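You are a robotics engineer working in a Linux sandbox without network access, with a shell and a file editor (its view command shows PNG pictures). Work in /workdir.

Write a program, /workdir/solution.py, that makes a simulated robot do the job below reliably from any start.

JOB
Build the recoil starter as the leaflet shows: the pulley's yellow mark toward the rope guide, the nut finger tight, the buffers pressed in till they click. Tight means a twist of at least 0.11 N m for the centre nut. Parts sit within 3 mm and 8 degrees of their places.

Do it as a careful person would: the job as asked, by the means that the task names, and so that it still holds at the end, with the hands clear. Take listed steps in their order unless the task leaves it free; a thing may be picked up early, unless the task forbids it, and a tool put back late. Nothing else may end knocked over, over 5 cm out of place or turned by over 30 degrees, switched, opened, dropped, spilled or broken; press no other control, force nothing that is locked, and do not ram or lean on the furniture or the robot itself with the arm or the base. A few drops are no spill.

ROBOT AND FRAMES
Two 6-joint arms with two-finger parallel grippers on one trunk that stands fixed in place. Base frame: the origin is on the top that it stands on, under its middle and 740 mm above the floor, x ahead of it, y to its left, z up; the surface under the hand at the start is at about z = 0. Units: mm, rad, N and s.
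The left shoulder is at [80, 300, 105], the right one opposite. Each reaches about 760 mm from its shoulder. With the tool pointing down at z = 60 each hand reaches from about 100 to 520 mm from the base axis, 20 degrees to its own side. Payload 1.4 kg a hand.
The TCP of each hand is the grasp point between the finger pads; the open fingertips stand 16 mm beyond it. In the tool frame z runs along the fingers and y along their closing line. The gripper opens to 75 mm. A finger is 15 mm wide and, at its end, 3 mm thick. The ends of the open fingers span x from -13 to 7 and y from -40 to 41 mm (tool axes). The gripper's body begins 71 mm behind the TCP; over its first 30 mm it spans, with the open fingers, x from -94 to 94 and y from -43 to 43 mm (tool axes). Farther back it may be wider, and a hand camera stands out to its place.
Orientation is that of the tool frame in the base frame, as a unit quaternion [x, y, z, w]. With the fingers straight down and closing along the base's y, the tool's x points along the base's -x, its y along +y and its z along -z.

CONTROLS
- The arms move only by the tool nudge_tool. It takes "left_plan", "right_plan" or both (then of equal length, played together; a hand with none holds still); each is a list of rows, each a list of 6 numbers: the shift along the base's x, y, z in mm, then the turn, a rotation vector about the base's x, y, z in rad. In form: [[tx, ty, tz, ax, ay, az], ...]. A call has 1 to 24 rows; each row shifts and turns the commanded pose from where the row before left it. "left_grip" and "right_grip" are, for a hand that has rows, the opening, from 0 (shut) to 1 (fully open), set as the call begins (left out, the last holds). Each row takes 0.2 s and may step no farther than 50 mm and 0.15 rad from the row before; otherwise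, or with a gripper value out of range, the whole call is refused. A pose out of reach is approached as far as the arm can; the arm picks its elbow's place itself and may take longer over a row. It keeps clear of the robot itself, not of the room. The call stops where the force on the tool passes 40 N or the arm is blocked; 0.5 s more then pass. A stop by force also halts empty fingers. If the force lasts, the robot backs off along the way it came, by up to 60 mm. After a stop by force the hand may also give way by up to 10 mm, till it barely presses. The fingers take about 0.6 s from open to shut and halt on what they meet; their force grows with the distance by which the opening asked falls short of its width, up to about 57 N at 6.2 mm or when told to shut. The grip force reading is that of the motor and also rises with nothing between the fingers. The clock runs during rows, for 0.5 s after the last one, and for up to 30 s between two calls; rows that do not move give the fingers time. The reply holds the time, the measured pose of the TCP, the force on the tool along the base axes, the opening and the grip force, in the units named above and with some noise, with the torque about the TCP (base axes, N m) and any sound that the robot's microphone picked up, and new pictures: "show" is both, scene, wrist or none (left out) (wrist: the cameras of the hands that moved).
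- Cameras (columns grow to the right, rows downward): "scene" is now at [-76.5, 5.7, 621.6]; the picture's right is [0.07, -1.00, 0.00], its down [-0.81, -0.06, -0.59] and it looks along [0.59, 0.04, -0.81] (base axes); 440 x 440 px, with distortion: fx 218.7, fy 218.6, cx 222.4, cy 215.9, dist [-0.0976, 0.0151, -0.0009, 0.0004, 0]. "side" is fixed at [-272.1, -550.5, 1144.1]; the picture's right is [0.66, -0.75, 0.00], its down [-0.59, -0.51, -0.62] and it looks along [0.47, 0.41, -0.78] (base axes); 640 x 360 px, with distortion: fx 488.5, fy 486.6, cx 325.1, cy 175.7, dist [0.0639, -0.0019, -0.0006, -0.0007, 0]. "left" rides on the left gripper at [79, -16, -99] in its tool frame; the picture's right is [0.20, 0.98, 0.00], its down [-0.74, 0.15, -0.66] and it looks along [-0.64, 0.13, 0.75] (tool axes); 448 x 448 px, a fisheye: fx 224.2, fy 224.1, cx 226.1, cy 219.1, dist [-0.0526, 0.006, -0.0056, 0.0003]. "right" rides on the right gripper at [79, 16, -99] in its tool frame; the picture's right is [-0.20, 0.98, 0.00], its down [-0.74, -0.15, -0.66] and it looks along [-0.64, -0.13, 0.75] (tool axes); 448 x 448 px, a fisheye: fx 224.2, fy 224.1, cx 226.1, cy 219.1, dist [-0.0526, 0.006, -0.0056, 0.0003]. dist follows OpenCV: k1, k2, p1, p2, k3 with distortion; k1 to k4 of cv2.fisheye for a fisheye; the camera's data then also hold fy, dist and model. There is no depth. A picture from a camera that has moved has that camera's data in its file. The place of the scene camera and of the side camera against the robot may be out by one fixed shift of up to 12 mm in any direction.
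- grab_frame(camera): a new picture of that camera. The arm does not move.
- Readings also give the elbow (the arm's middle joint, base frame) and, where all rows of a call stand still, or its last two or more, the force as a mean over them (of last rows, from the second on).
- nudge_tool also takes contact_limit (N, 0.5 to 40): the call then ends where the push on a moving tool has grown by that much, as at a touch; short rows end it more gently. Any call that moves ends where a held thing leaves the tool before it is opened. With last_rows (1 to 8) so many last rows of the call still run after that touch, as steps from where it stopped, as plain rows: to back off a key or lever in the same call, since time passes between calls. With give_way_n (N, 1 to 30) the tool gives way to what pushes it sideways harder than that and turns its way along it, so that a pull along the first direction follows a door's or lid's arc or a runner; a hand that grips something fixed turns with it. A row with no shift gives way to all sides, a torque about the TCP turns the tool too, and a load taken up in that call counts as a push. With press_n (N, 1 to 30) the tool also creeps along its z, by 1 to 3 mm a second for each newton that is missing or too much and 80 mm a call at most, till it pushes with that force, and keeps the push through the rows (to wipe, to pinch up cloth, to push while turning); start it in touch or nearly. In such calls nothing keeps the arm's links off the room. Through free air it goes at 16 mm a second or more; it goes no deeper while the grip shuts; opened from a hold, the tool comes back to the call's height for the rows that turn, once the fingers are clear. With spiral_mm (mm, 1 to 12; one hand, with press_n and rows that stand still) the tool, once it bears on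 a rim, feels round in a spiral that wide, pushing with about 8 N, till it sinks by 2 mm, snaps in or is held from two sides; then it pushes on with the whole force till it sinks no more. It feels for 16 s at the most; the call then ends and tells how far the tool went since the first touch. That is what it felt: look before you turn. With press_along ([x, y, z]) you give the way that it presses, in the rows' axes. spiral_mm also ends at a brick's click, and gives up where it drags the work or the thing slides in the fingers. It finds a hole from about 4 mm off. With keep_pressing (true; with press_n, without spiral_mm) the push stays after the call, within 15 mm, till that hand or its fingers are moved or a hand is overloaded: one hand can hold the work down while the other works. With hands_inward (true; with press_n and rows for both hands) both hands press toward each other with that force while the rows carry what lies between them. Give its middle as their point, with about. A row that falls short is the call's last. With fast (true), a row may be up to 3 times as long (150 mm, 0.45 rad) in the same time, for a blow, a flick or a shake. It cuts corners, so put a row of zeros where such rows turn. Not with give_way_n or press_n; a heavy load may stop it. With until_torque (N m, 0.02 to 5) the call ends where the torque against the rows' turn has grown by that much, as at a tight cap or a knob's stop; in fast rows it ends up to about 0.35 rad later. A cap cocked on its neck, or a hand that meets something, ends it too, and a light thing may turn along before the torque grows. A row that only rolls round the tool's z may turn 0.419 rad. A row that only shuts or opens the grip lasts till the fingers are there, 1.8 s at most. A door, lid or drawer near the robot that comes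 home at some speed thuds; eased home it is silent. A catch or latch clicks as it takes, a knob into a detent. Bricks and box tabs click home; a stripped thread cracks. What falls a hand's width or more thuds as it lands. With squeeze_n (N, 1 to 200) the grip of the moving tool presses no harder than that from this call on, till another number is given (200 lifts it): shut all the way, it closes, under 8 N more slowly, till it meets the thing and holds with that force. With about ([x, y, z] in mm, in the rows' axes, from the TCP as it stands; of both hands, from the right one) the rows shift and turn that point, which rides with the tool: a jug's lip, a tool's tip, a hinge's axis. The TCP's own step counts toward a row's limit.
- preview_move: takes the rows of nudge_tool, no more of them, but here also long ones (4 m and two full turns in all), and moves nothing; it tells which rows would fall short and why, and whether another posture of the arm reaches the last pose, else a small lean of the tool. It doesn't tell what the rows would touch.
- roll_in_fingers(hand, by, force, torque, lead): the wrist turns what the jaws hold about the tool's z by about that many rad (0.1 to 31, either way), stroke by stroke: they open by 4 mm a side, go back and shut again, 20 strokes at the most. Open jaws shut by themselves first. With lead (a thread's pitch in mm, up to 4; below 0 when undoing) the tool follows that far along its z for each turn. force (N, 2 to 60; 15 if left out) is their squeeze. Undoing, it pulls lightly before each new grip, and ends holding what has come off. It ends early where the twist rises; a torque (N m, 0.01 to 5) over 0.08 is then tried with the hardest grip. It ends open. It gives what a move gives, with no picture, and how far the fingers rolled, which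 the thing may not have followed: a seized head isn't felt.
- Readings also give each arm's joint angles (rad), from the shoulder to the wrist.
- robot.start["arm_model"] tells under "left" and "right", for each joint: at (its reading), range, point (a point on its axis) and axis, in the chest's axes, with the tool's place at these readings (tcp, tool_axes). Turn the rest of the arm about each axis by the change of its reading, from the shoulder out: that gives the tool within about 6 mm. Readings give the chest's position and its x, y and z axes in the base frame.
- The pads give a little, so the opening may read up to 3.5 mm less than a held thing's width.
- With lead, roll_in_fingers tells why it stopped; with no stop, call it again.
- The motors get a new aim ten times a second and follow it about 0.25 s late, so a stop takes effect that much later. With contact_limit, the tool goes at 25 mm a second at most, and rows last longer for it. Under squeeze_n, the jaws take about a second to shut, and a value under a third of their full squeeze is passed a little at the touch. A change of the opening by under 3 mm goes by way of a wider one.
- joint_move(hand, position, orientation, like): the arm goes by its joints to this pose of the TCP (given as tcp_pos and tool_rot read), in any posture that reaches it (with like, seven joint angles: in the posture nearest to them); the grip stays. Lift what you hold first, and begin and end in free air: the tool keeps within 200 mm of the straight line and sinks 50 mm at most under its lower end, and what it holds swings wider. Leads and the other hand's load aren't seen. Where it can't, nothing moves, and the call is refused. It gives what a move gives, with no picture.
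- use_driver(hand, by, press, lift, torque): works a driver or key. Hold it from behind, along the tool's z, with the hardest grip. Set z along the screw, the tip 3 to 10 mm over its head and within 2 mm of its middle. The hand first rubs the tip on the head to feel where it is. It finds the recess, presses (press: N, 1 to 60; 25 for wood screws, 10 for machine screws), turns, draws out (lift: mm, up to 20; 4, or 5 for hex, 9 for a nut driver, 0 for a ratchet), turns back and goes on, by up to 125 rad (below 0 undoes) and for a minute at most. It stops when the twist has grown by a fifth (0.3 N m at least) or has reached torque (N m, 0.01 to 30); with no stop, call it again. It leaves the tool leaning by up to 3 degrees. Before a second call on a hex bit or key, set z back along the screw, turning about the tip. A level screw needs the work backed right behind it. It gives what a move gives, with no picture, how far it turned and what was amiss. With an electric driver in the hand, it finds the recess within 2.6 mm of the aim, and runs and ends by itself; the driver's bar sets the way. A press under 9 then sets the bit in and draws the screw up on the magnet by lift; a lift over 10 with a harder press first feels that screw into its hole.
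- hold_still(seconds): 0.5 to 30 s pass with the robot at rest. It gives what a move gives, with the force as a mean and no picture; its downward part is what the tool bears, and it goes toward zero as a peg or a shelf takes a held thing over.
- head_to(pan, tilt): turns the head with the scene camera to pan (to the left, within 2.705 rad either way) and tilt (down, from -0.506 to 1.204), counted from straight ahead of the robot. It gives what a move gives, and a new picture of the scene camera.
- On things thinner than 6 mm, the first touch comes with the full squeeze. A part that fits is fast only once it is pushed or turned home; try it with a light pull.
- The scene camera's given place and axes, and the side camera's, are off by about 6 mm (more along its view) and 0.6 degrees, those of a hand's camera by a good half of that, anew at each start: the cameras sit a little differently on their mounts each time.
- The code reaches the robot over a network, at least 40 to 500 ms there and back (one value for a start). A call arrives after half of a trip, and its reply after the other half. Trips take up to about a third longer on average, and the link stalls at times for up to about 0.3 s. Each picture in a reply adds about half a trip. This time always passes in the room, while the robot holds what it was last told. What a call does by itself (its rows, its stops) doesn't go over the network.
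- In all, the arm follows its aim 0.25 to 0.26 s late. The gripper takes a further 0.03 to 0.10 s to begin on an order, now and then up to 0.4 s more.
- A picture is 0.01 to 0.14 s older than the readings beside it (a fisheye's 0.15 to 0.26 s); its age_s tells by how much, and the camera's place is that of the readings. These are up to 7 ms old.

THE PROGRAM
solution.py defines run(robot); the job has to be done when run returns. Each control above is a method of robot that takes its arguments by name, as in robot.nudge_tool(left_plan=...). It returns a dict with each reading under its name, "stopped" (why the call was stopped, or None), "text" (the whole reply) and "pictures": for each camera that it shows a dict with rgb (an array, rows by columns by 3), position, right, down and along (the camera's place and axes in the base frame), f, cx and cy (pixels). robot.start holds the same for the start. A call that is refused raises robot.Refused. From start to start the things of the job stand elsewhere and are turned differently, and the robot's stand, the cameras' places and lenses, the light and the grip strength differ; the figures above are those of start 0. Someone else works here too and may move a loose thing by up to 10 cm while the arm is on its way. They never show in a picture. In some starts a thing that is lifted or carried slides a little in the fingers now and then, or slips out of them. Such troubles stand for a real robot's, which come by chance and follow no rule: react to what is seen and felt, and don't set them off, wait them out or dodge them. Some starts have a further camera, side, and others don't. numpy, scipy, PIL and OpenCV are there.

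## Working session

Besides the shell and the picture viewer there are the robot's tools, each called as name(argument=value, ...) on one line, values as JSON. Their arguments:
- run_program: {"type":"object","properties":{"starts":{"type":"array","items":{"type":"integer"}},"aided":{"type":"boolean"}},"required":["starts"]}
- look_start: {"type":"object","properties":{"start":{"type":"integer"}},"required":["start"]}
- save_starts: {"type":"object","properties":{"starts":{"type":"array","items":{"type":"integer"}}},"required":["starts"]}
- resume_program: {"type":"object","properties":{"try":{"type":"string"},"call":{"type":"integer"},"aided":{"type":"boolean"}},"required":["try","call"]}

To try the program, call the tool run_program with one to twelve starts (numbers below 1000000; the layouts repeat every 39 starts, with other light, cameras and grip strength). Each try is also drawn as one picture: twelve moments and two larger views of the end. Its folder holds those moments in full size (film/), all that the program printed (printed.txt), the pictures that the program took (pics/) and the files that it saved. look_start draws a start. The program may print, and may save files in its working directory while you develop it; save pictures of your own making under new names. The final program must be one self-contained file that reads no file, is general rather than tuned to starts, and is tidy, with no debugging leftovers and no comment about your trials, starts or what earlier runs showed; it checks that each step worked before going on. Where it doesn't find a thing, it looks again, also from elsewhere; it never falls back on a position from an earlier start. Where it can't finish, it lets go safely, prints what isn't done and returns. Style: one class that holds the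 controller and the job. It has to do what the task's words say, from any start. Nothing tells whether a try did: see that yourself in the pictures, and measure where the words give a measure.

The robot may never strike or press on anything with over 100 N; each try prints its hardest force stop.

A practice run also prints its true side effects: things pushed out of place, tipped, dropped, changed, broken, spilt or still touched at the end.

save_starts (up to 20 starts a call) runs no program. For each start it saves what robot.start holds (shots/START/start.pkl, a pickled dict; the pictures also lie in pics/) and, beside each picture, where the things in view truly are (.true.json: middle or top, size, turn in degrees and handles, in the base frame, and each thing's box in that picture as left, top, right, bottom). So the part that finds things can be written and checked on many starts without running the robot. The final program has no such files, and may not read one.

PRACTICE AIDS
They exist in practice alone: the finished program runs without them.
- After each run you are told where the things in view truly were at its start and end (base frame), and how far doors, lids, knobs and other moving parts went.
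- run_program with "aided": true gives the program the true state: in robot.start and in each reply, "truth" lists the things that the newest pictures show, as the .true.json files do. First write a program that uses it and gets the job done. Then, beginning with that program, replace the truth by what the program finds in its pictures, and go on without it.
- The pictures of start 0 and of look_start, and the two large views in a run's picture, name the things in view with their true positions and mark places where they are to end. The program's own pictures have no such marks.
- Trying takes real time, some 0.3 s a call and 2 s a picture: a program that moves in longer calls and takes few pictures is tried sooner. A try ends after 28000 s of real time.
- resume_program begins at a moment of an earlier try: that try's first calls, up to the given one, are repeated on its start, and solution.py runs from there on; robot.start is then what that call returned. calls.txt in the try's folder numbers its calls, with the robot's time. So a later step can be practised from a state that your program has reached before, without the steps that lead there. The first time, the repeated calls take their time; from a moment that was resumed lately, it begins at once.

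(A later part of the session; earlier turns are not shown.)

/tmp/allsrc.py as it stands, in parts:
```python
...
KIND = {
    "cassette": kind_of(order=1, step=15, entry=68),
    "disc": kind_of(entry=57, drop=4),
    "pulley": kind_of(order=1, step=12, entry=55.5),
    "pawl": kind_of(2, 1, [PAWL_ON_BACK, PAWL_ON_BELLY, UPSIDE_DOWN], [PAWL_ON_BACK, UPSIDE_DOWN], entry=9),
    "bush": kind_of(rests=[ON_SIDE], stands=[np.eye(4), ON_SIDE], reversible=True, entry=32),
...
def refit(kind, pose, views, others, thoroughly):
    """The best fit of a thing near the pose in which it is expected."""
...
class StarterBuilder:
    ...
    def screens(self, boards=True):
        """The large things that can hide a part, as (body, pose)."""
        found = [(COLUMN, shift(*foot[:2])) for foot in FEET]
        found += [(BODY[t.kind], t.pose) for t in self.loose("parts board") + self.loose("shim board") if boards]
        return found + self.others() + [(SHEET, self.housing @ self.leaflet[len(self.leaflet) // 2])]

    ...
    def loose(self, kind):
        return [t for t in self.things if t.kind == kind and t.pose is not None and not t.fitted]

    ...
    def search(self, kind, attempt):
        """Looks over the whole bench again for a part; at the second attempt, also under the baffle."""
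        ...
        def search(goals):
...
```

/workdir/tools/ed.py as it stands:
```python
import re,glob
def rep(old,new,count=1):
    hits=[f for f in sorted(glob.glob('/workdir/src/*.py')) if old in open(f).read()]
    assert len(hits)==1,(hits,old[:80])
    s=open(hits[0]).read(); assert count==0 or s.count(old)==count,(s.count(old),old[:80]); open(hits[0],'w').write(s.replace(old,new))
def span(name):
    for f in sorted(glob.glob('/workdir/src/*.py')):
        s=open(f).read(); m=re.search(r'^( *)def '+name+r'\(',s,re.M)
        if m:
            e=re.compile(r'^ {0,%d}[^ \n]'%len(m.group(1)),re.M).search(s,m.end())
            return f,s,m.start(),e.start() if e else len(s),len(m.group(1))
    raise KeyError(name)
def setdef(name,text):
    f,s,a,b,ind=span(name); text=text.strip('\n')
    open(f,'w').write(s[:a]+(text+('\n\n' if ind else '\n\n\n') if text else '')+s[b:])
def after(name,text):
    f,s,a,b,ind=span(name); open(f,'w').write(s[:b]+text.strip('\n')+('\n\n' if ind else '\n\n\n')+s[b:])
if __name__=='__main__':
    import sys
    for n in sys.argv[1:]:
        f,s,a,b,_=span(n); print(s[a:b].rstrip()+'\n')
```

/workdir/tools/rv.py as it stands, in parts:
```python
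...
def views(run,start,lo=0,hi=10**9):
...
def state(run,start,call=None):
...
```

View /workdir/v/a.png

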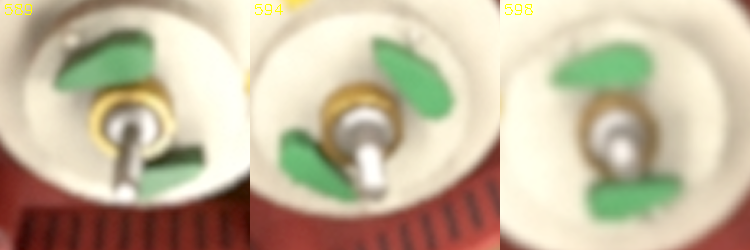

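```bash
cd /workdir && cat > /tmp/g.py <<'E'
from rv import *
import re,collections
S=collections.defaultdict(list)
for f in sorted(glob.glob('/workdir/runs/04[0-356]_start*/log.txt')):
    r=None
    for l in open(f):
        m=re.search(r"insert (\w+) \S+ \S+ (\S+)",l)
        if m: r=float(m[2])
        m=re.search(r"located (\w+) (\S+)",l)
        if m: sc=float(m[2])
        m=re.search(r'misfit (\w+) \[(.*)\]',l)
        if m and r is not None:
            o=np.array(m[2].split(),float)
            if np.linalg.norm(o[:2])<4: S[m[1]].append((r,sc,o[2],np.hypot(o[3],o[4]),abs(o[5]),int(f[15:17])*1000+int(f.split('start')[1][:-8])))
            r=None
np.set_printoptions(precision=2,suppress=True,linewidth=200)
for k,v in S.items():
    v=np.array(v); s=np.sort(v,axis=0)
    print(k,len(v),'felt',np.median(v[:,0]),s[-4:,0],'score',s[:4,1],'z',np.median(v[:,2]).round(1),s[-3:,2],'tilt',s[-4:,3],'yaw',s[-4:,4] if KIND[k].order<5 else '')
v=np.array(S['cassette']); print(v[np.argsort(-v[:,0])[:5]])
b=state(46,84,585); t=b.loose('bush')[0]; V=views(46,84,586,594); print([round(refit('bush',t.pose,v,b.screens(),True).score,2) for v in (V,V[:1],V[1:])])
E
./py /tmp/g.py; head -3 runs/046_start172/calls.txt | cut -c1-200; grep -a -v "None$" runs/046_start172/log.txt | grep -a "lower\|stopped" | cut -c1-200; grep -a -v "nudge_tool$\|grab_frame\|preview" runs/046_start172/calls.txt | grep -a -i "stop\|N\b" | head -5 | cut -c1-200
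```

```text
cassette 71 felt -0.96 [0.35 0.35 0.76 1.92] score [0.31 0.32 0.35 0.36] z -0.8 [-0.15  0.4   1.47] tilt [0.92 0.93 1.28 3.77] yaw [3.1  3.15 4.34 4.79]
disc 71 felt -0.85 [0.47 0.6  1.41 2.28] score [0.76 0.77 0.78 0.78] z -0.7 [-0.19  0.01  0.93] tilt [0.58 0.63 0.91 4.14] yaw 
pulley 71 felt -1.53 [-0.53 -0.43 -0.38  1.76] score [0.59 0.6  0.6  0.6 ] z -0.6 [-0.06 -0.    1.31] tilt [0.31 0.33 0.36 2.06] yaw [0.84 1.04 1.18 1.53]
pawl 155 felt -0.02 [2.57 2.58 2.67 2.83] score [0.48 0.54 0.55 0.55] z -0.1 [3.69 3.78 3.83] tilt [0.52 0.56 0.59 0.67] yaw [6.8  6.84 7.14 7.68]
bush 56 felt -0.935 [1.63 1.78 1.98 2.32] score [0.28 0.29 0.29 0.3 ] z 0.2 [0.69 0.72 0.86] tilt [0.51 0.54 0.55 1.55] yaw 
retainer 55 felt -1.28 [-0.27 -0.22 -0.22 -0.11] score [0.49 0.49 0.5  0.51] z -1.2 [-0.62  0.01  0.15] tilt [2.08 2.1  2.12 2.57] yaw 
nut 48 felt -1.48 [0.88 1.43 1.59 2.03] score [0.34 0.39 0.4  0.44] z -0.8 [0.07 0.19 0.22] tilt [0.41 0.41 0.42 0.57] yaw 
guide 47 felt -1.41 [0.08 0.12 1.39 1.66] score [0.36 0.43 0.44 0.46] z 0.0 [0.61 0.81 0.99] tilt [0.68 0.71 0.91 3.65] yaw [1.67 1.96 2.04 2.51]
baffle 47 felt 0.26 [0.93 0.94 1.12 2.05] score [0.53 0.53 0.54 0.54] z -0.2 [0.23 0.29 2.79] tilt [0.22 0.23 0.26 0.28] yaw [0.54 0.64 0.71 4.64]
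buffer 184 felt -1.3849999999999998 [1.89 2.11 2.32 2.83] score [0.58 0.62 0.62 0.64] z -0.3 [1.43 1.51 1.68] tilt [0.46 0.46 0.49 0.54] yaw 
[[    1.92     0.46     1.47     3.77     4.79 46112.  ]
 [    0.76     0.42    -0.6      0.58     2.44 43019.  ]
 [    0.35     0.48    -0.58     0.52     1.24 40007.  ]
 [    0.35     0.45    -0.38     0.49     3.15 46172.  ]
 [    0.19     0.45    -0.77     0.75     1.52 43002.  ]]
[np.float64(0.27), np.float64(0.19), np.float64(0.3)]
1 0.1 s preview_move
2 2.1 s nudge_tool
3 2.2 s preview_move
[c816 p107 t1316] stroke stopped in row 3 (right hand): the torque grew by the amount asked; the commanded pose is now the measured one -17.67 0.15 gap 13.10 0.01 [0.2, -1.5, 0.6] [ 0.12  0.61 -0.41  
```

```bash
cd /workdir && ls && wc -l src/*.py && ./py tools/ed.py recheck credible fit_next check_hold
```

```text
build
data
feas
lg
mains
pics
py
runs
rw
shots
sm
solution.py
src
start0
tools
v
   205 src/a_geometry.py
   132 src/b_solids.py
   107 src/c_parts.py
   267 src/d_vision.py
   132 src/e_room.py
   231 src/f_finding.py
   130 src/g_grasps.py
   533 src/m_control.py
   481 src/n_handling.py
   173 src/p_job.py
     2 src/z_main.py
  2393 total
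    def recheck(self, thing, views, screens, wanted):
        """What new pictures make of a known thing. If they miss it, it is in doubt; only a wanted one is given up."""
        find = SimpleNamespace(kind=thing.kind, pose=thing.pose, score=thing.score, merit=0.0, fresh=False)
        chosen = best_views(views, thing.kind, top_of(thing.kind, thing.pose), screens)
        if chosen:
            again = refit(thing.kind, thing.pose, chosen, screens, thing.kind == wanted)
            if again.score > (0.9 * GOOD_FIT if thing.kind == wanted else POOR_FIT):
                find.pose, find.score, find.merit, find.fresh = again.pose, again.score, again.merit, True
            else:
                find.score = POOR_FIT * (thing.kind != wanted)
        return [find] if find.score and not self.suspect(find.kind, middle_of(find.kind, find.pose)) else []

    def credible(self, kind, point, wanted):
        """Whether a loose thing of that kind may be at the point. One that isn't wanted now can't have gone far."""
        def nearest(things):
            return min((apart(middle_of(kind, t.pose), point) for t in things), default=np.inf)

        if (nearest(self.fitted(kind)) < 12 or self.suspect(kind, point) or min(apart(foot, point) for foot in FEET) < 60
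                or distances(room_of([(BULK["surroundings"], self.housing)]), point[None]).min() < 0):
            return False
        if self.in_housing(shift(*point)):
            return kind == wanted and kind in self.handled
        return kind == wanted or len(self.loose(kind) + self.fitted(kind)) < KIND[kind].count or nearest(self.loose(kind)) < 130

    def fit_next(self, kind):
        """Looks at a loose part of that kind. Counts it as fitted if it sits right, and otherwise does what it needs next."""
        DEBUG(CK(self))
        thing = self.locate(kind)
        if BODY[kind].shiny:
            self.suspects.append((kind, middle_of(kind, thing.pose)))
        seat, off = self.misfit(thing)
        DEBUG('   misfit', kind, off / UNITS)
        leaning = np.linalg.norm(off[3:5]) > max(7 * DEG, 2.6 / BODY[kind].radius)
        if leaning or np.linalg.norm(off[:2]) > 2.6 or not -4 - THREAD * (kind == "nut") < off[2] < 2:
            self.advance(thing)
        elif kind == "nut":
            self.tighten(thing)
        elif kind == "buffer" and not self.clicked:
            self.press(thing, seat)
        elif kind in ("pulley", "pawl") and abs(off[5]) > min(3.5 + 2 * len(self.fitted("bush")) + self.troubles / 2, 6.5) * DEG:
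            self.twist(thing, seat)
        elif KIND[kind].order > 4 or abs(off[5]) <= 6.5 * DEG:
            thing.pose, thing.fitted, self.clicked = seat @ turn(off[5] * Z), True, False
        else:
            self.advance(thing)

    def check_hold(self):
        """Looks how the part lies in the fingers."""
        held = self.held
        view = self.look(held.hand)
        in_tool = SimpleNamespace(**vars(view))
        back = inverse(view.tool)
        in_tool.pose, in_tool.blockers = back @ view.pose, [(body, back @ pose) for body, pose in view.blockers]
        seen = fit_in_hand(held.part.kind, held.pose, in_tool, [(body, back @ pose) for body, pose in self.others(held.part)])
        DEBUG('in hand', seen.score, seen.count, step_between(held.pose, seen.pose) / UNITS, 'gap', self.gap(held.hand))
        held.pose = seen.pose
        held.askew = seen.score < 0.2 and seen.count > 25 and held.part.kind not in ("pawl", "nut", "buffer")
        return view
```

```bash
cd /workdir && cat src/g_grasps.py && ./py tools/ed.py insert feel_round transfer
```

```text
# ---------------------------------------------------------------- grasps, and ways from one place to another

STEEPEST = 36 * DEG
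POLE_BEARING = heading(-arm_base("right"))


def grasps(centre, width, reach, pitches, spins=(0,), frame=np.eye(4)):
    """Ways to hold a part round a centre, with the fingertips reaching that far past it."""
    found = []
    for spin, pitch in itertools.product(np.array(spins) * DEG, np.array(pitches) * DEG):
        depth = max(2.5, (reach - 5.5 * abs(np.sin(pitch))) / np.cos(pitch))
        pose = shift(*centre) @ frame @ turn(spin * Z) @ turn(-pitch * Y) @ DOWN @ shift(-0.7, 0, depth - TIP)
        found.append(SimpleNamespace(pose=pose, width=width, cost=pitch ** 2))
    return found


def symmetries(kind):
    """The turns that leave a part looking the same."""
    flips = [np.eye(4)] + [shift(z=2 * BODY[kind].middle[2]) @ UPSIDE_DOWN] * KIND[kind].reversible
    return np.array([turn(angle * Z) @ flip for flip in flips
                     for angle in np.linspace(0, 2 * np.pi, KIND[kind].order, endpoint=False)])


SLANTS, STEEP, FEW_SLANTS = (-24, -12, 0, 12, 24, 36), (-54, 54), (-36, -18, 0, 25, 44)
ALL_SLANTS = (*SLANTS, -35, 44)
GRASPS = {
    "cassette": grasps((0, 0, 8), 52, 3.5, SLANTS, [*range(-40, 41, 20), *range(140, 221, 20)]),
    "disc": grasps((0, 0, 0.75), 52, 4.5, SLANTS),
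    "pulley": grasps((0, 0, 19), 54, 5, SLANTS, range(0, 360, 20)),
    "pawl": grasps((-2.3, 11, 4), 8, 2.5, [0], (90, 270), inverse(PAWL_ON_BACK))
    + grasps((-1, 11.3, 4), 8, 2.5, (-15, 15), (90, 270), inverse(PAWL_ON_BACK))
    + grasps((-3, 10.7, 4), 8, 2.5, (-12, 12), (90, 270), inverse(PAWL_ON_BELLY))
    + grasps((-3.3, 5.8, 6), 24.5, 3.2, SLANTS[:5], (15.4, 195.4))
    + grasps((-3.3, 5.8, 6.5), 24.5, 6.7, (-38, -41, -45, 53, 57, 61), (17, 197))
    + grasps((0, 0, -6), 5.2, 4, (-36, 36) + STEEP, (-8.4, 171.6), UPSIDE_DOWN),
    "bush": grasps((0, 0, 6), 19.4, 4, ALL_SLANTS) + grasps((0, 0, 5), 19.4, 6, STEEP)
    + grasps((0, 0, 9), 19.4, 5, (-90, -66, 66, 90)) + grasps((0, 5, 4.5), 9, 4, FEW_SLANTS, frame=inverse(ON_SIDE)),
    "retainer": grasps((0, 0, 8.5), 21, 4.5, ALL_SLANTS),
    "nut": grasps((0, 0, 8), 13.9, 5, ALL_SLANTS, [90]) + grasps((0, 0, 6.5), 16, 5.5, STEEP)
    + grasps((0, 0, 10), 16, 4, (-90, 90)) + grasps((-2, 0, 6), 12, 4, FEW_SLANTS, [90], inverse(ON_FLANK)),
    "guide": grasps((0, 0, 13), 15, 5, ALL_SLANTS) + grasps((0, 0, 11), 20, 5, STEEP + FEW_SLANTS, [90])
    + grasps((0, 0, 11), 15, 6, STEEP),
    "baffle": [g for a in range(0, 90, 15)
               for g in grasps(carry(turn(a * DEG * Z), (0, 46.85, 10)), 4.1, 5.5, (*SLANTS[1:], 44), (a, a + 180))],
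    "buffer": grasps((0, 0, 18), 19, 3.8, ALL_SLANTS) + grasps((0, 0, 16.5), 19, 6, (*STEEP, -90, 90))
    + grasps((0, 0, 14), 19, 5.5, (-36, 0, 36), frame=UPSIDE_DOWN),
}
PUSH_GAP = 6
PUSHERS = np.array([turn(spin * DEG * Z) @ turn(-pitch * DEG * Y) @ turn(lean * DEG * X) @ DOWN
                    for spin, pitch, lean in itertools.product(range(0, 360, 90), range(-45, 46, 15), range(-40, 41, 20))])


def eased(tools, steepest, pivot, lift):
    """Tool poses that lie too flat are raised: tipped about the pivot, and lifted by so much for each radian."""
    axis = tools[..., :3, 2]
    excess = np.clip(np.arccos(np.clip(-axis[..., 2], -1, 1)) - steepest, 0, 20 * DEG)
    tips = np.tile(np.eye(4), (*excess.shape, 1, 1))
    turns = unit(np.cross(axis, -Z)) * excess[..., None]
    tips[..., :3, :3] = Rotation.from_rotvec(turns.reshape(-1, 3)).as_matrix().reshape(*excess.shape, 3, 3)
    tips[..., :3, 3] = pivot - tips[..., :3, :3] @ pivot + lift * excess[..., None] * Z
    return tips @ tools


def leaving(kind, role, pose, tools):
    """The tool poses from which a part, once let go, falls into its pose on the bench, on a ledge or in its seat."""
    if role == "bench":
        return eased(tools, STEEPEST, middle_of(kind, pose), 0.6 * BODY[kind].radius)
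    return shift(z=KIND[kind].drop) @ tools


def strain(hand, tools, lift, error, margin=0.05):
    """How awkward the arm finds these tool poses and those a lift above them; infinite if out of reach."""
    q = np.array([true_joints(hand, shift(z=up) @ tools, error) for up in (0, lift)])
    over = np.maximum(q[..., 3] - PITCH_LIMIT, 0)
    q[..., 3] = np.minimum(q[..., 3], PITCH_LIMIT - 0.05)
    spare = leeway(q).min(0) * ((abs(q[0, ..., 0] - POLE_BEARING) > 0.3) | (q[0, ..., 2] > 2.45))
    reach = apart(tools[..., :3, 3] - tools[..., :3, :3] @ WRIST_TO_TCP, arm_base(hand))
    cost = 0.02 / np.maximum(spare, 0.02) + 0.5 * (1 + tools[..., 2, 2]) + 10 * over[0] + 4 * over[1] + 1.5 * ramp(reach, 140, 115)
    return np.where((spare > margin) & (over[0] < 0.21 - margin) & (over[1] < 0.33 - margin), cost, np.inf)


def crowding(room, tool, width, leaving, slack=0.0):
    """How cramped a grasp is (infinite if the hand has no room), and the opening with which to come or go."""
    options, tool = [], shift(z=3.0 * (tool[2, 2] > -0.5)) @ tool
    for margin in (12, 8, 5, 1.5)[:3 + leaving]:
        balls = hand_balls(round(width + margin))
        clear = min(clearances(room, balls, shift(z=up) @ tool).min() for up in (1.5, 8, 18)) + slack
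        closing = np.array([(0, side * (width + more) / 2, TIP - 2) for side in (-1, 1) for more in np.arange(1, margin, 2)])
        if not leaving and distances(room, carry(tool, closing)).min() < -0.8:
            clear = min(clear, 0)
        bulk = clearances(room, balls[balls[:, 2] < -20], tool).min() + slack
        cost = 3 / margin + 1 / min(clear, 4) + 2 / (bulk + 1) - 0.5 if clear > 0.3 and bulk > 1 else np.inf
        options.append((cost, width + max(margin, 4)))
        if clear > 4 or clear < -6:
            break
    return min(options)


def resemblance(tools, tool, angle):
    """From 0 to 1, how like that pose the others are: in about the same place, and turned by less than the angle."""
    near = np.linalg.norm(tools[..., :3, 3] - tool[:3, 3], axis=-1) < 4 + 40 * angle
    return near * np.exp(((tools[..., :3, :3] * tool[:3, :3]).sum((-1, -2)) - 3) / angle ** 2)


def shoves(kind, pose, ahead):
    """Tool poses from which the fingertips can push a part along the bench in that direction."""
    corners, aside = carry(pose, BODY[kind].corners), np.cross(Z, ahead)
    tools = turn(heading(ahead) * Z) @ PUSHERS
    for tool in tools:
        tips = carry(tool, hand_balls(PUSH_GAP)[:, :3])
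        tips = tips[tips[:, 2] < tips[:, 2].min() + np.ptp(corners[:, 2])]
        lowest = tips[tips[:, 2] < tips[:, 2].min() + 6].mean(0)
        tool[:3, 3] = (ahead * ((corners @ ahead).min() - (tips @ ahead).max() - 4) + aside * ((middle_of(kind, pose) - lowest) @ aside)
                       + Z * (corners[:, 2].min() + 2 - tips[:, 2].min()))
    return tools


def cheapest_chain(take, leave, goals):
    """The cheapest series of transfers (from, hold, to) from place 0 to a goal, given costs by place and hold."""
    cost, chains = np.r_[0, np.full(len(take) - 1, np.inf)], [[] for _ in take]
    for _ in range(4):
        holding = cost[:, None] + take
        reached, source = holding.min(0) + leave, holding.argmin(0)
        chains = [chains[source[hold]] + [(source[hold], hold, place)] if reached[place, hold] < cost[place] else chains[place]
                  for place, hold in enumerate(reached.argmin(1))]
        cost = np.minimum(cost, reached.min(1))
    best = min(goals, key=lambda place: cost[place])
    return cost[best], chains[best]


    def insert(self, way):
        """Lowers the held part into its seat, trying beside it where it is held up, and lets go of it there."""
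        hand, thing = way.hand, self.held.part
        kind, height = thing.kind, KIND[thing.kind].entry
        self.travel(hand, shift(z=height + 16) @ way.target @ inverse(self.held.pose))
        tried, self.clicked = 0, False
        for _ in FEELERS:
            if tried % 2 == 0:
                target = self.check_hold().drift @ self.base(kind) @ inverse(way.base) @ way.target
            if self.held.askew and self.troubles < 3:
                raise Trouble(f"the {kind} sits askew in the fingers")
            goal = shift(*FEELERS[tried]) @ target @ inverse(self.held.pose)
            self.descend(hand, goal, (height + 7, height + 2.5), 0.6)
            reached = self.lower(hand, goal, 0 if kind == "pawl" else -3)
            DEBUG('insert', kind, *FEELERS[tried], reached)
            if kind in ("guide", "buffer") and reached > 5 and self.troubles % 3 == 2 and tried % 3 == 0:
                reached = self.feel_round(hand, goal)
            if kind == "buffer" and reached < 5:
                reached = self.bear_down(hand, goal, (13, 19))
            home = reached < 2.5 or self.clicked
            if kind == "pawl":
                home = reached < 4.5 and np.linalg.norm(self.lag(hand, goal)[:2]) < 5.5
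            self.move(hand, shift(z=reached + (1 if home else 12)) @ goal, stride=6)
            if home:
                thing.pose = self.base(kind) @ inverse(way.base) @ way.rest
                self.clue = middle_of(kind, thing.pose)
                self.let_go(hand, way.gaps[1])
                return
            tried, height = (tried + 1) * (reached > height - 5), reached
        raise Trouble(f"the {kind} does not go into its place")

    def feel_round(self, hand, goal):
        """Lets the robot seek the opening in a spiral from where the part is held up. Gives its height over the goal."""
        self.move(hand, shift(z=-self.lag(hand, goal)[2]) @ goal)
        self.send(hand, [], rest=3, press_n=4, spiral_mm=4, press_along=[0, 0, -1])
        self.command[hand] = self.reading(hand)
        DEBUG('spiral', -self.lag(hand, goal) / UNITS)
        return -self.lag(hand, goal)[2]

    def transfer(self, thing, seats, slack=0.0):
        """Takes a thing one stage toward one of the seats or, with none, to another spot."""
        way = self.plan(thing, seats, slack)
        tool = thing.pose @ way.grasp
        try:
            self.grip(thing, way)
            self.rise(way.hand, self.lift(thing))
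            tool = way.target @ way.grasp
            if way.role == "seat":
                self.insert(way)
            else:
                self.set_down(way)
        except Trouble:
            self.failures.append((way.hand, tool, 2.5, 30 * DEG))
            raise
```

```bash
cd /workdir && cat src/p_job.py && sed -n '/^KIND/,$p' src/c_parts.py && ./py tools/ed.py on_shaft lower let_go
```

```text
    # ------------------------------------------------------------ the job

    def transfer(self, thing, seats, slack=0.0):
        """Takes a thing one stage toward one of the seats or, with none, to another spot."""
        way = self.plan(thing, seats, slack)
        tool = thing.pose @ way.grasp
        try:
            self.grip(thing, way)
            self.rise(way.hand, self.lift(thing))
            tool = way.target @ way.grasp
            if way.role == "seat":
                self.insert(way)
            else:
                self.set_down(way)
        except Trouble:
            self.failures.append((way.hand, tool, 2.5, 30 * DEG))
            raise

    def neighbours(self, thing):
        """The other loose parts, nearest first, each with the distance of its middle from the thing, seen from above."""
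        room, found = room_of([(BULK[thing.kind], thing.pose)]), []
        for other in (t for kind in SEATS for t in self.loose(kind) if t is not thing and not self.in_housing(t.pose)):
            plumb = np.linspace(middle_of(other.kind, other.pose) * [1, 1, 0], top_of(other.kind, other.pose), 12)
            found.append((distances(room, plumb).min() - 60 * (other.kind == "baffle"), other))
        return sorted(found, key=lambda pair: pair[0])

    def set_aside(self, other, thing):
        there, spot = (middle_of(t.kind, t.pose) for t in (other, thing))
        self.take_stock(self.views_of(there, 45 + 0.5 * BODY[other.kind].radius), other.kind, there)
        for found in [t for t in self.loose(other.kind) if t.fresh and np.linalg.norm(middle_of(t.kind, t.pose) - there) < 30][:1]:
            self.transfer(found, [])
        self.clue = spot

    def offer_hole(self, pawl):
        """Turns the pulley till the pawl can be brought to a free hole in it."""
        pulley = self.fitted("pulley")[0]
        self.plan(pawl, [])
        before = pulley.pose
        for pose in (before @ turn(angle * DEG * Z) for angle in (45, -45, 90, -90)):
            self.move_with_pawls(pulley, pose)
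            try:
                self.plan(pawl, self.seats(pawl))
            except NoWay:
                continue
            finally:
                self.move_with_pawls(pulley, before)
            return self.twist(pulley, pose)
        raise NoWay("no hole of the pulley can be reached")

    def advance(self, thing):
        """Moves a part on toward its seat. Where the fingers have no room, moves the part or its neighbours aside."""
        neighbours, seats = self.neighbours(thing), self.seats(thing)
        on_it = [other for distance, other in neighbours if distance < 5 and BODY[other.kind].radius < BODY[thing.kind].radius]
        remedies = [(self.set_aside, other, thing) for other in on_it] + [(self.transfer, thing, seats)]
        remedies += [(self.offer_hole, thing)] * (thing.kind == "pawl") + [(self.push, thing, 8)]
        remedies += [(self.set_aside, other, thing) for distance, other in neighbours if distance < 70]
        remedies += [(self.transfer, thing, seats, 3.0), (self.push, thing, -10), (self.push, thing, -10, min(self.troubles, 5))]
        for remedy, *arguments in remedies:
            try:
                return remedy(*arguments)
            except NoWay:
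                if self.held or thing.pose is None:
                    raise
        raise NoWay(f"there is no way to take the {thing.kind}")

    def misfit(self, thing):
        """The free seat nearest to a thing, in the thing's own symmetry, and the step from there to the thing."""
        seat = min((seat @ spin for seat in self.seats(thing) for spin in symmetries(thing.kind)),
                   key=lambda pose: extent(pose, thing.pose, 5))
        return seat, step_between(seat, thing.pose)

    def fit_next(self, kind):
        """Looks at a loose part of that kind. Counts it as fitted if it sits right, and otherwise does what it needs next."""
        DEBUG(CK(self))
        thing = self.locate(kind)
        if BODY[kind].shiny:
            self.suspects.append((kind, middle_of(kind, thing.pose)))
        seat, off = self.misfit(thing)
        DEBUG('   misfit', kind, off / UNITS)
        leaning = np.linalg.norm(off[3:5]) > max(7 * DEG, 2.6 / BODY[kind].radius)
        if leaning or np.linalg.norm(off[:2]) > 2.6 or not -4 - THREAD * (kind == "nut") < off[2] < 2:
            self.advance(thing)
        elif kind == "nut":
            self.tighten(thing)
        elif kind == "buffer" and not self.clicked:
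            self.press(thing, seat)
        elif kind in ("pulley", "pawl") and abs(off[5]) > min(3.5 + 2 * len(self.fitted("bush")) + self.troubles / 2, 6.5) * DEG:
            self.twist(thing, seat)
        elif KIND[kind].order > 4 or abs(off[5]) <= 6.5 * DEG:
            thing.pose, thing.fitted, self.clicked = seat @ turn(off[5] * Z), True, False
        else:
            self.advance(thing)

    def true_pulley(self):
        """Turns the pulley back if work on it has turned its mark away from the notch."""
        pulley, seat = self.fitted("pulley")[0], self.housing @ SEATS["pulley"][0]
        limit = (4.5 if self.fitted("baffle") else 3) * DEG
        for _ in range(3):
            if abs(step_between(pulley.pose, seat)[5]) > limit:
                self.views_of(top_of("pulley", seat), 60)
            angle = np.clip(step_between(pulley.pose, seat)[5], -1.8, 1.8)
            if abs(angle) > limit:
                with contextlib.suppress(NoWay):
                    self.twist(pulley, pulley.pose @ turn(angle * Z))

    def fit_all(self, kind):
        self.troubles = 0
        for _ in range(12 + 10 * KIND[kind].count):
            try:
                if len(self.fitted(kind)) < KIND[kind].count:
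                    self.fit_next(kind)
                if len(self.fitted("pawl")) == 2:
                    self.true_pulley()
                if len(self.fitted(kind)) == KIND[kind].count:
                    return
            except Trouble as trouble:
                DEBUG('TROUBLE', trouble)
                self.troubles += 3 if isinstance(trouble, Lost) else 1
                if self.troubles > 7 + 2 * KIND[kind].count:
                    raise trouble
                self.recover()
                if kind == "pawl":
                    self.views_of(top_of("pulley", self.base(kind)), 60)
        raise Trouble(f"the {kind} does not come to sit right")

    def recover(self):
        for _ in range(3):
            with contextlib.suppress(Trouble):
                return self.put_away()
        raise Trouble("the hand cannot be freed")

    def prepare(self):
        """Calibrates the arms on the housing and finds the parts. One arm may do if the other is too far off."""
        for hand in HANDS:
            self.park(hand, 0)
            self.park(hand)
        first = self.find_housing()
        views = self.calibrate(first)
        if np.linalg.norm(self.housing[:3, 3] - arm_base(OTHER[first])) < 640:
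            with contextlib.suppress(Trouble):
                views += self.calibrate(OTHER[first])
        for hand in self.hands[::-1]:
            views += self.survey(hand, views, 14 // len(self.hands), 170)
        views = [self.place_view(view) for view in views]
        DEBUG(SURVEY(self, views))
        self.find_leaflet(views)
        self.take_stock(views)
        self.find_clutter(views)

    def assemble(self):
        for kind in SEATS:
            self.fit_all(kind)
            if kind in ("pawl", "bush") and not self.fitted("retainer"):
                for pawl in self.fitted("pawl"):
                    pawl.fitted = False
                self.fit_all("pawl")

    def run(self):
        try:
            self.prepare()
            self.assemble()
        except (Trouble, self.robot.Refused) as trouble:
            missing = [kind for kind in SEATS if len(self.fitted(kind)) < KIND[kind].count]
            print(f"Not finished: {trouble}. Still to be fitted: {', '.join(missing)}.")
            with contextlib.suppress(Trouble):
                self.recover()
        for doubt in self.doubts:
            print(f"In doubt: {doubt}.")
        if self.working:
            with contextlib.suppress(Trouble):
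                self.park(self.working)


KIND = {
    "cassette": kind_of(order=1, step=15, entry=68),
    "disc": kind_of(entry=57, drop=4),
    "pulley": kind_of(order=1, step=12, entry=55.5),
    "pawl": kind_of(2, 1, [PAWL_ON_BACK, PAWL_ON_BELLY, UPSIDE_DOWN], [PAWL_ON_BACK, UPSIDE_DOWN], entry=9),
    "bush": kind_of(rests=[ON_SIDE], stands=[np.eye(4), ON_SIDE], reversible=True, entry=32),
    "retainer": kind_of(entry=22),
    "nut": kind_of(order=6, rests=[ON_FLANK], stands=[np.eye(4), ON_FLANK], reversible=True, step=20, entry=5.5),
    "guide": kind_of(order=2, rests=[ON_SIDE, ON_FLANK], entry=18),
    "baffle": kind_of(order=4, entry=28),
    "buffer": kind_of(4, rests=[ON_SIDE, UPSIDE_DOWN], stands=[ON_SIDE], entry=10),
    "shim board": kind_of(order=2),
    "parts board": kind_of(order=2),
}
TWINS = {"bush", "guide"}, {"cassette", "retainer"}
FLAT_THINGS = ("parts board", "shim board", "baffle")

# The leaflet's steps in their order, with the parts' seats on the housing; those of the pawls are on the pulley.
SEATS = {
    "cassette": [shift(z=FLOOR)],
    "disc": [shift(z=FLOOR + 11)],
    "pulley": [shift(z=FLOOR + 12.5)],
    "pawl": [half @ shift(PAWL_HOLE, 0, HUB_TOP) for half in QUARTERS[::2]],
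    "bush": [shift(z=FLOOR + 12.5 + HUB_TOP)],
    "retainer": [shift(z=NUT_SEAT - 11)],
    "nut": [shift(z=NUT_SEAT + THREAD) @ turn(angle * DEG * Z) for angle in (0, 15, 30, 45)],
    "guide": [shift(0, -64, NOTCH - 3)],
    "baffle": [shift(z=RIM)],
    "buffer": [shift(x, y, RIM - 7) for x, y in SOCKET * np.array(CORNERS)],
}


    def on_shaft(self, pose):
        return apart(pose[:, 3], self.housing[:, 3]) < 5

    def lower(self, hand, goal, deepest):
        """Goes down toward the goal, always aiming a little below the tool, till it is held up. Gives its height over the goal."""
        height, stalls = -self.lag(hand, goal)[2], 0
        while stalls < 2 and height > deepest:
            aim = height - (9 if stalls else min(6, height - deepest + 2))
            self.move(hand, shift(z=aim) @ goal, stride=4)
            lag = self.lag(hand, goal)
            DEBUG('   lower', aim, -lag / UNITS, self.reply[hand + '_wrist_force'], self.reply['stopped'])
            stalls, height = (stalls + 1) * (height + lag[2] < 1.2), -lag[2]
            if not stalls:
                self.trim(hand, lag * [0.6, 0.6, 0, 0, 0, 0])
        return height

    def let_go(self, hand, gap):
        if self.held and self.held.gap:
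            self.laid[self.held.part.kind] = middle_of(self.held.part.kind, self.tool(hand) @ self.held.pose)
        self.held = None
        self.set_gap(hand, gap)
        self.rise(hand, HOVER)
```

```bash
cd /workdir && ls runs | tail -3; ls runs/*046* | head -30; grep -rn "stopped\|force" runs/*046*/*172*/calls.txt | head; 
```

```text
046_start84
046_start85
046_start91
runs/046_start110:
calls.txt
ck_1011_1864.3.pkl
ck_1046_1936.4.pkl
ck_1109_2031.1.pkl
ck_1123_2053.4.pkl
ck_1167_2142.0.pkl
ck_1179_2173.6.pkl
ck_1216_2239.5.pkl
ck_1225_2252.7.pkl
ck_1257_2326.1.pkl
ck_1320_2455.1.pkl
ck_1367_2549.5.pkl
ck_136_233.9.pkl
ck_1395_2599.7.pkl
ck_1409_2622.6.pkl
ck_1475_2766.3.pkl
ck_1492_2803.4.pkl
ck_1543_2921.6.pkl
ck_185_335.1.pkl
ck_193_345.3.pkl
ck_236_415.5.pkl
ck_245_429.1.pkl
ck_263_469.8.pkl
ck_308_554.2.pkl
ck_316_564.5.pkl
ck_358_666.9.pkl
ck_395_728.8.pkl
ck_404_744.4.pkl
ck_437_811.0.pklgrep: runs/*046*/*172*/calls.txt: No such file or directory
```

```bash
cd /workdir && ls runs/046_start172 | grep -v ck_; head -3 runs/046_start172/calls.txt; grep -n -i "stop" runs/046_start172/calls.txt | head -5; grep -n -i "force on\|stopped\|passed" runs/046_start172/*.txt | head -5 | cut -c1-200; sed -n 1,200p src/m_control.py
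```

```text
calls.txt
film
film.png
log.txt
pics
printed.txt
raw.txt
solution.py
survey.pkl
views.pkl
1 0.1 s preview_move
2 2.1 s nudge_tool
3 2.2 s preview_move
runs/046_start172/log.txt:564:[c816 p107 t1316] stroke stopped in row 3 (right hand): the torque grew by the amount asked; the commanded pose is now the measured one -17.67 0.15 gap 13.10 0.01 [0.2, -
runs/046_start172/raw.txt:6217:stopped in row 3 (right hand): the force on the tool passed its limit at 40 N (the readings are from after the stop); the commanded pose is now the measured one
runs/046_start172/raw.txt:13608:stopped in row 3 (right hand): the torque grew by the amount asked; the commanded pose is now the measured one
runs/046_start172/raw.txt:18022:stopped in row 15 (right hand): the held thing left the tool; the commanded pose is now the measured one
# ---------------------------------------------------------------- the robot and the job

TRAVEL_HEIGHT, HOVER = 135.0, 25.0
SQUEEZE, TIGHT, INCH = 35, 0.2, 4 * DEG
ARM_SCATTER = spread(0.55, 0.55, 0.55, 0.13, 0.13, 0.13)
TRANSFER = 3.0
ROUTES = [(-50, 140, 600, 0), (75, 140, 600, 0), *itertools.product((TRAVEL_HEIGHT, 175), [140], (600, 340, 240, 150), [0]),
          *itertools.product([160], [140], (600, 340, 220), [0.5]), *itertools.product((75, 150), [0], (600, 170), (0, 0.7))]
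ROLLS = (-0.9, 0.9), (-1.8, 0, 1.8), (-1.4, 0.4, 1.4)
FEELERS = [(0.0, 0.0)] + [(r * np.cos(a), r * np.sin(a)) for r in (1.3, 2.6) for a in np.array([0, 2, 4, 1, 3, 5]) * np.pi / 3]


class Trouble(Exception):
    """A step has not worked."""


class NoWay(Trouble):
    """A move cannot be made; nothing has moved."""


class Lost(Trouble):
    """A part is not to be found."""


class StarterBuilder:
    def __init__(self, robot):
        self.robot, self.reply = robot, robot.start
        self.error = {hand: USUAL_ERROR for hand in HANDS}
        self.sightings = {hand: [] for hand in HANDS}
        self.bias = {hand: np.zeros(3) for hand in HANDS}
        self.mount = dict(MOUNT)
        self.command = {hand: self.reading(hand) for hand in HANDS}
        self.housing = self.held = self.working = self.clue = None
        self.hands, self.handled, self.laid, self.clicked, self.troubles = [], set(), {}, False, 0
        self.clutter, self.failures, self.hints, self.suspects, self.doubts = [], [], [], [], []
        self.leaflet = [shift(x) @ LEAFLET for x in (-70, -35, 0, 35, 70)]
        self.things = [SimpleNamespace(kind=kind, pose=None, score=0.0, fresh=False, fitted=False)
                       for kind in KIND for _ in range(KIND[kind].count)]

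    # ------------------------------------------------------------ moving

    def reading(self, hand):
        pose = shift(*(self.reply[hand + "_tcp_pos"] - self.bias[hand]))
        pose[:3, :3] = Rotation.from_quat(self.reply[hand + "_tool_rot"]).as_matrix()
        return pose

    def tool(self, hand):
        return self.to_world(hand, self.reading(hand))

    def to_world(self, hand, pose):
        return true_tool(hand, backward(hand, pose), self.error[hand])

    def joints(self, hand, pose):
        return true_joints(hand, pose, self.error[hand])

    def to_read(self, hand, pose):
        q = self.joints(hand, tipped(hand, pose, self.error[hand]))
        if leeway(q) < 0:
            raise NoWay("a pose is out of reach")
        return forward(hand, q)

    def gap(self, hand):
        return self.reply[hand + "_finger_gap"]

    def send(self, hand, path, gap=None, stride=40.0, rest=1, **options):
        """Commands the poses (as the motors read them) one after the other. Gives why it stopped, if it did."""
        rows = []
        for pose in path:
            step = step_between(self.command[hand], pose)
            count = int(max(np.linalg.norm(step[:3]) / stride, np.linalg.norm(step[3:]) / 0.145)) + 1
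            rows += [(step / count).tolist()] * count
            self.command[hand] = pose
        rows += [[0.0] * 6] * rest
        if gap is not None:
            options[hand + "_grip"] = float(np.clip(gap / FULL_GAP, 0, 1))
        for first in range(0, len(rows), 24):
            self.reply = self.robot.nudge_tool(**{hand + "_plan": rows[first:first + 24]}, **options)
            self.clicked |= "heard: snap" in self.reply["text"]
            if self.reply["stopped"]:
                self.command[hand] = self.reading(hand)
                break
        if self.held and self.gap(self.held.hand) < max(self.held.gap - 4, 0.4 * self.held.gap):
            self.held.gap, self.clue = 0.0, carry(self.tool(self.held.hand), TIP * Z)
            raise Trouble(f"the {self.held.part.kind} has slipped")
        return self.reply["stopped"]

    def move(self, hand, pose, **options):
        return self.send(hand, [self.to_read(hand, pose)], **options)

    def lag(self, hand, pose):
        """The step from the tool to that pose, reckoned at the held part or else at the fingertips."""
        focus = self.held.pose if self.held else shift(z=TIP)
        return step_between(self.tool(hand) @ focus, tipped(hand, pose, self.error[hand]) @ focus)

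    def trim(self, hand, lag):
        """Makes the next commands allow for this lag. Small turns are left alone: the wrist sticks."""
        if np.linalg.norm(lag[3:]) > 0.022:
            self.command[hand] = self.reading(hand)
        else:
            self.command[hand] = shift(*-lag[:3] * (0.7 + 0.3 * ramp(abs(lag[:3]), 1, 3))) @ self.command[hand]

    def descend(self, hand, goal, heights, tolerance):
        """Comes down through free air to these heights over the goal. Never turning back, the joints lag steadily."""
        pushed = 0.0
        for height in [*heights, *heights[-1:] * 4]:
            self.move(hand, shift(z=height) @ goal, stride=6)
            lag = self.lag(hand, shift(z=height) @ goal)
            if lag[2] < (-2.5 if pushed > 7 else -20):
                raise Trouble("something is in the hand's way")
            if height == heights[-1]:
                if np.linalg.norm(lag[:2]) < tolerance and lag[2] > -1:
                    return
                lag[2] *= lag[2] < -1
                pushed -= lag[2]
            self.trim(hand, lag)

    def lower(self, hand, goal, deepest):
        """Goes down toward the goal, always aiming a little below the tool, till it is held up. Gives its height over the goal."""
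        height, stalls = -self.lag(hand, goal)[2], 0
        while stalls < 2 and height > deepest:
            aim = height - (9 if stalls else min(6, height - deepest + 2))
            self.move(hand, shift(z=aim) @ goal, stride=4)
            lag = self.lag(hand, goal)
            DEBUG('   lower', aim, -lag / UNITS, self.reply[hand + '_wrist_force'], self.reply['stopped'])
            stalls, height = (stalls + 1) * (height + lag[2] < 1.2), -lag[2]
            if not stalls:
                self.trim(hand, lag * [0.6, 0.6, 0, 0, 0, 0])
        return height

    def set_gap(self, hand, gap, **options):
        self.send(hand, [], gap, rest=3, **options)

    def room(self, hand, without=()):
        """What the hand has to keep clear of."""
        things = [(BULK["bench"], np.eye(4)), (BULK["pole"], np.eye(4))]
        things += [(BULK["arm base"], shift(*arm_base(h)[:2] + self.error[h][10:12])) for h in HANDS] + self.clutter
        if hand and self.working != OTHER[hand]:
            things.append(([box(110, 70, -280, TIP)], self.tool(OTHER[hand])))
        if self.housing is not None:
            things.append((BULK["housing"] + BULK["surroundings"], self.housing))
            things += [(BULK["leaflet"], self.housing @ pose) for pose in self.leaflet]
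        return room_of(things + [(BULK[t.kind], t.pose) for t in self.things if t.pose is not None
                                 and not any(t is other for other in without)])

    def change_to(self, hand):
        if self.working == OTHER[hand]:
            self.park(self.working)
        self.working = hand

    def travel(self, hand, goal, gap=None):
        """Takes the hand up, over everything on the bench and down to the goal."""
        self.change_to(hand)
        late = gap and gap > self.gap(hand) and clearances(self.room(hand), hand_balls(round(gap)), self.tool(hand)).min() < 6
        for _ in range(3):
            path = self.clear_route(hand, goal, self.gap(hand) if late or not gap else gap)
            stopped = self.send(hand, [self.to_read(hand, pose) for pose in path[:0:-2][::-1]], None if late else gap)
            if not stopped or extent(self.tool(hand), path[-1]) < 20:
                break
            if "left the tool" not in stopped:
                raise Trouble("the hand was " + stopped)
        if late:
            self.set_gap(hand, gap)
        self.trim(hand, self.lag(hand, goal))

    def allowed(self, hand, path, onward):
        """Whether the robot would go along the path and onward without stopping short of its own body."""
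        poses = [self.command[hand]] + [self.to_read(hand, pose) for pose in (*path[:0:-(len(path) // 22 + 1)][::-1], *onward)]
        rows = [step_between(a, b).tolist() for a, b in zip(poses, poses[1:])]
        answer = self.robot.preview_move(**{hand + "_plan": rows})["text"]
        if "would meet" in answer and "no clear posture" in answer:
            raise NoWay("the arm would meet the robot")
        return "would meet" not in answer

    def clear_route(self, hand, goal, gap, onward=()):
        """The lowest of the routes that keep the hand and its load well clear, or else the clearest."""
        room, balls, narrow = self.room(hand), hand_balls(round(gap)), []
        if self.held:
            room = self.room(hand, [self.held.part])
            load = carry(self.held.pose, BODY[self.held.part.kind].corners[::3])
            balls = np.vstack([balls, np.c_[load, np.zeros(len(load))]])
        for shape in ROUTES:
            path = route(hand, self.tool(hand), tipped(hand, goal, self.error[hand]), *shape, self.error[hand])
            clear = np.array([clearances(room, balls, pose) for pose in path])
            gone = np.r_[0, np.cumsum([extent(a, b, 0) for a, b in zip(path, path[1:])])][:, None]
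            wanted = np.minimum(np.minimum(clear[0] + 0.3 * gone, clear[-1] + 0.3 * (gone[-1] - gone)) - 2, 16)
            spare = (clear - wanted).min()
            if spare >= 0:
                if self.allowed(hand, path, onward):
                    return path
            elif (clear > np.minimum(wanted - 2, 2)).all():
                narrow.append((spare, path))
        for _, path in sorted(narrow, key=lambda pair: -pair[0]):
            if self.allowed(hand, path, onward):
                return path
        raise NoWay("there is no clear way")

    def passable(self, hand, gap, *poses):
        """Whether the hand can come down to the first pose and go on to the others, with some room to spare."""
        self.change_to(hand)
        if abs(self.gap(hand) - gap) > 12:
```

```bash
cd /workdir && sed -n 6195,6235p runs/046_start172/raw.txt | cut -c1-220
```

```text
time_s: 617.5
left_tcp_pos: [187.1, 431.2, 159.5]
left_tool_rot: [-0.373, 0.915, 0.068, 0.136]
left_wrist_force: [0.0, 0.7, 0.3]
left_torque: [0.0, 0.0, 0.01]
left_finger_gap: 75.0
left_grip_force: 0.0
left_joint angles: [-0.78, -0.442, 0.0, 2.019, 1.258, 1.592, -0.01]
left_elbow: [-5.2, 234.0, 345.7]
right_tcp_pos: [632.6, -376.7, 13.7]
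right_tool_rot: [0.71, -0.678, 0.191, 0.004]
right_wrist_force: [0.7, -0.3, 0.4]
right_torque: [-0.03, 0.04, 0.0]
right_finger_gap: 5.5
right_grip_force: 0.1
right_joint angles: [0.019, 1.101, 0.0, 0.698, 1.066, 1.845, -1.637]
right_elbow: [313.6, -295.1, 226.6]
right joints allow a turn about the tool's z of: [0.349, -0.349]
chest position: [0.2, 0.1, 104.9]
chest axes: [[1.0, 0.0, 0.0], [0.0, 1.0, 0.0], [0.0, 0.0, 1.0]]
head pan, tilt: [-0.084, 0.984]
stops so far: 1, the hardest at 40 N
stopped in row 3 (right hand): the force on the tool passed its limit at 40 N (the readings are from after the stop); the commanded pose is now the measured one
# 403 nudge_tool {'right_plan': ([-2.78, 1.92, -3.83, 0.0, 0.0, 0.01], 2)}
time_s: 618.5
left_tcp_pos: [187.1, 431.2, 159.5]
left_tool_rot: [-0.373, 0.915, 0.068, 0.136]
left_wrist_force: [0.7, 0.2, 1.1]
left_torque: [0.03, 0.04, 0.05]
left_finger_gap: 75.0
left_grip_force: 0.1
left_joint angles: [-0.78, -0.442, 0.0, 2.019, 1.258, 1.592, -0.01]
left_elbow: [-5.2, 234.0, 345.7]
right_tcp_pos: [630.5, -375.5, 11.0]
right_tool_rot: [0.711, -0.676, 0.192, 0.003]
right_wrist_force: [-3.0, -0.5, -0.2]
right_torque: [0.0, -0.03, -0.01]
right_finger_gap: 5.5
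right_grip_force: 0.1
right_joint angles: [0.021, 1.079, 0.0, 0.756, 1.028, 1.843, -1.641]
right_elbow: [314.5, -294.8, 229.2]
```

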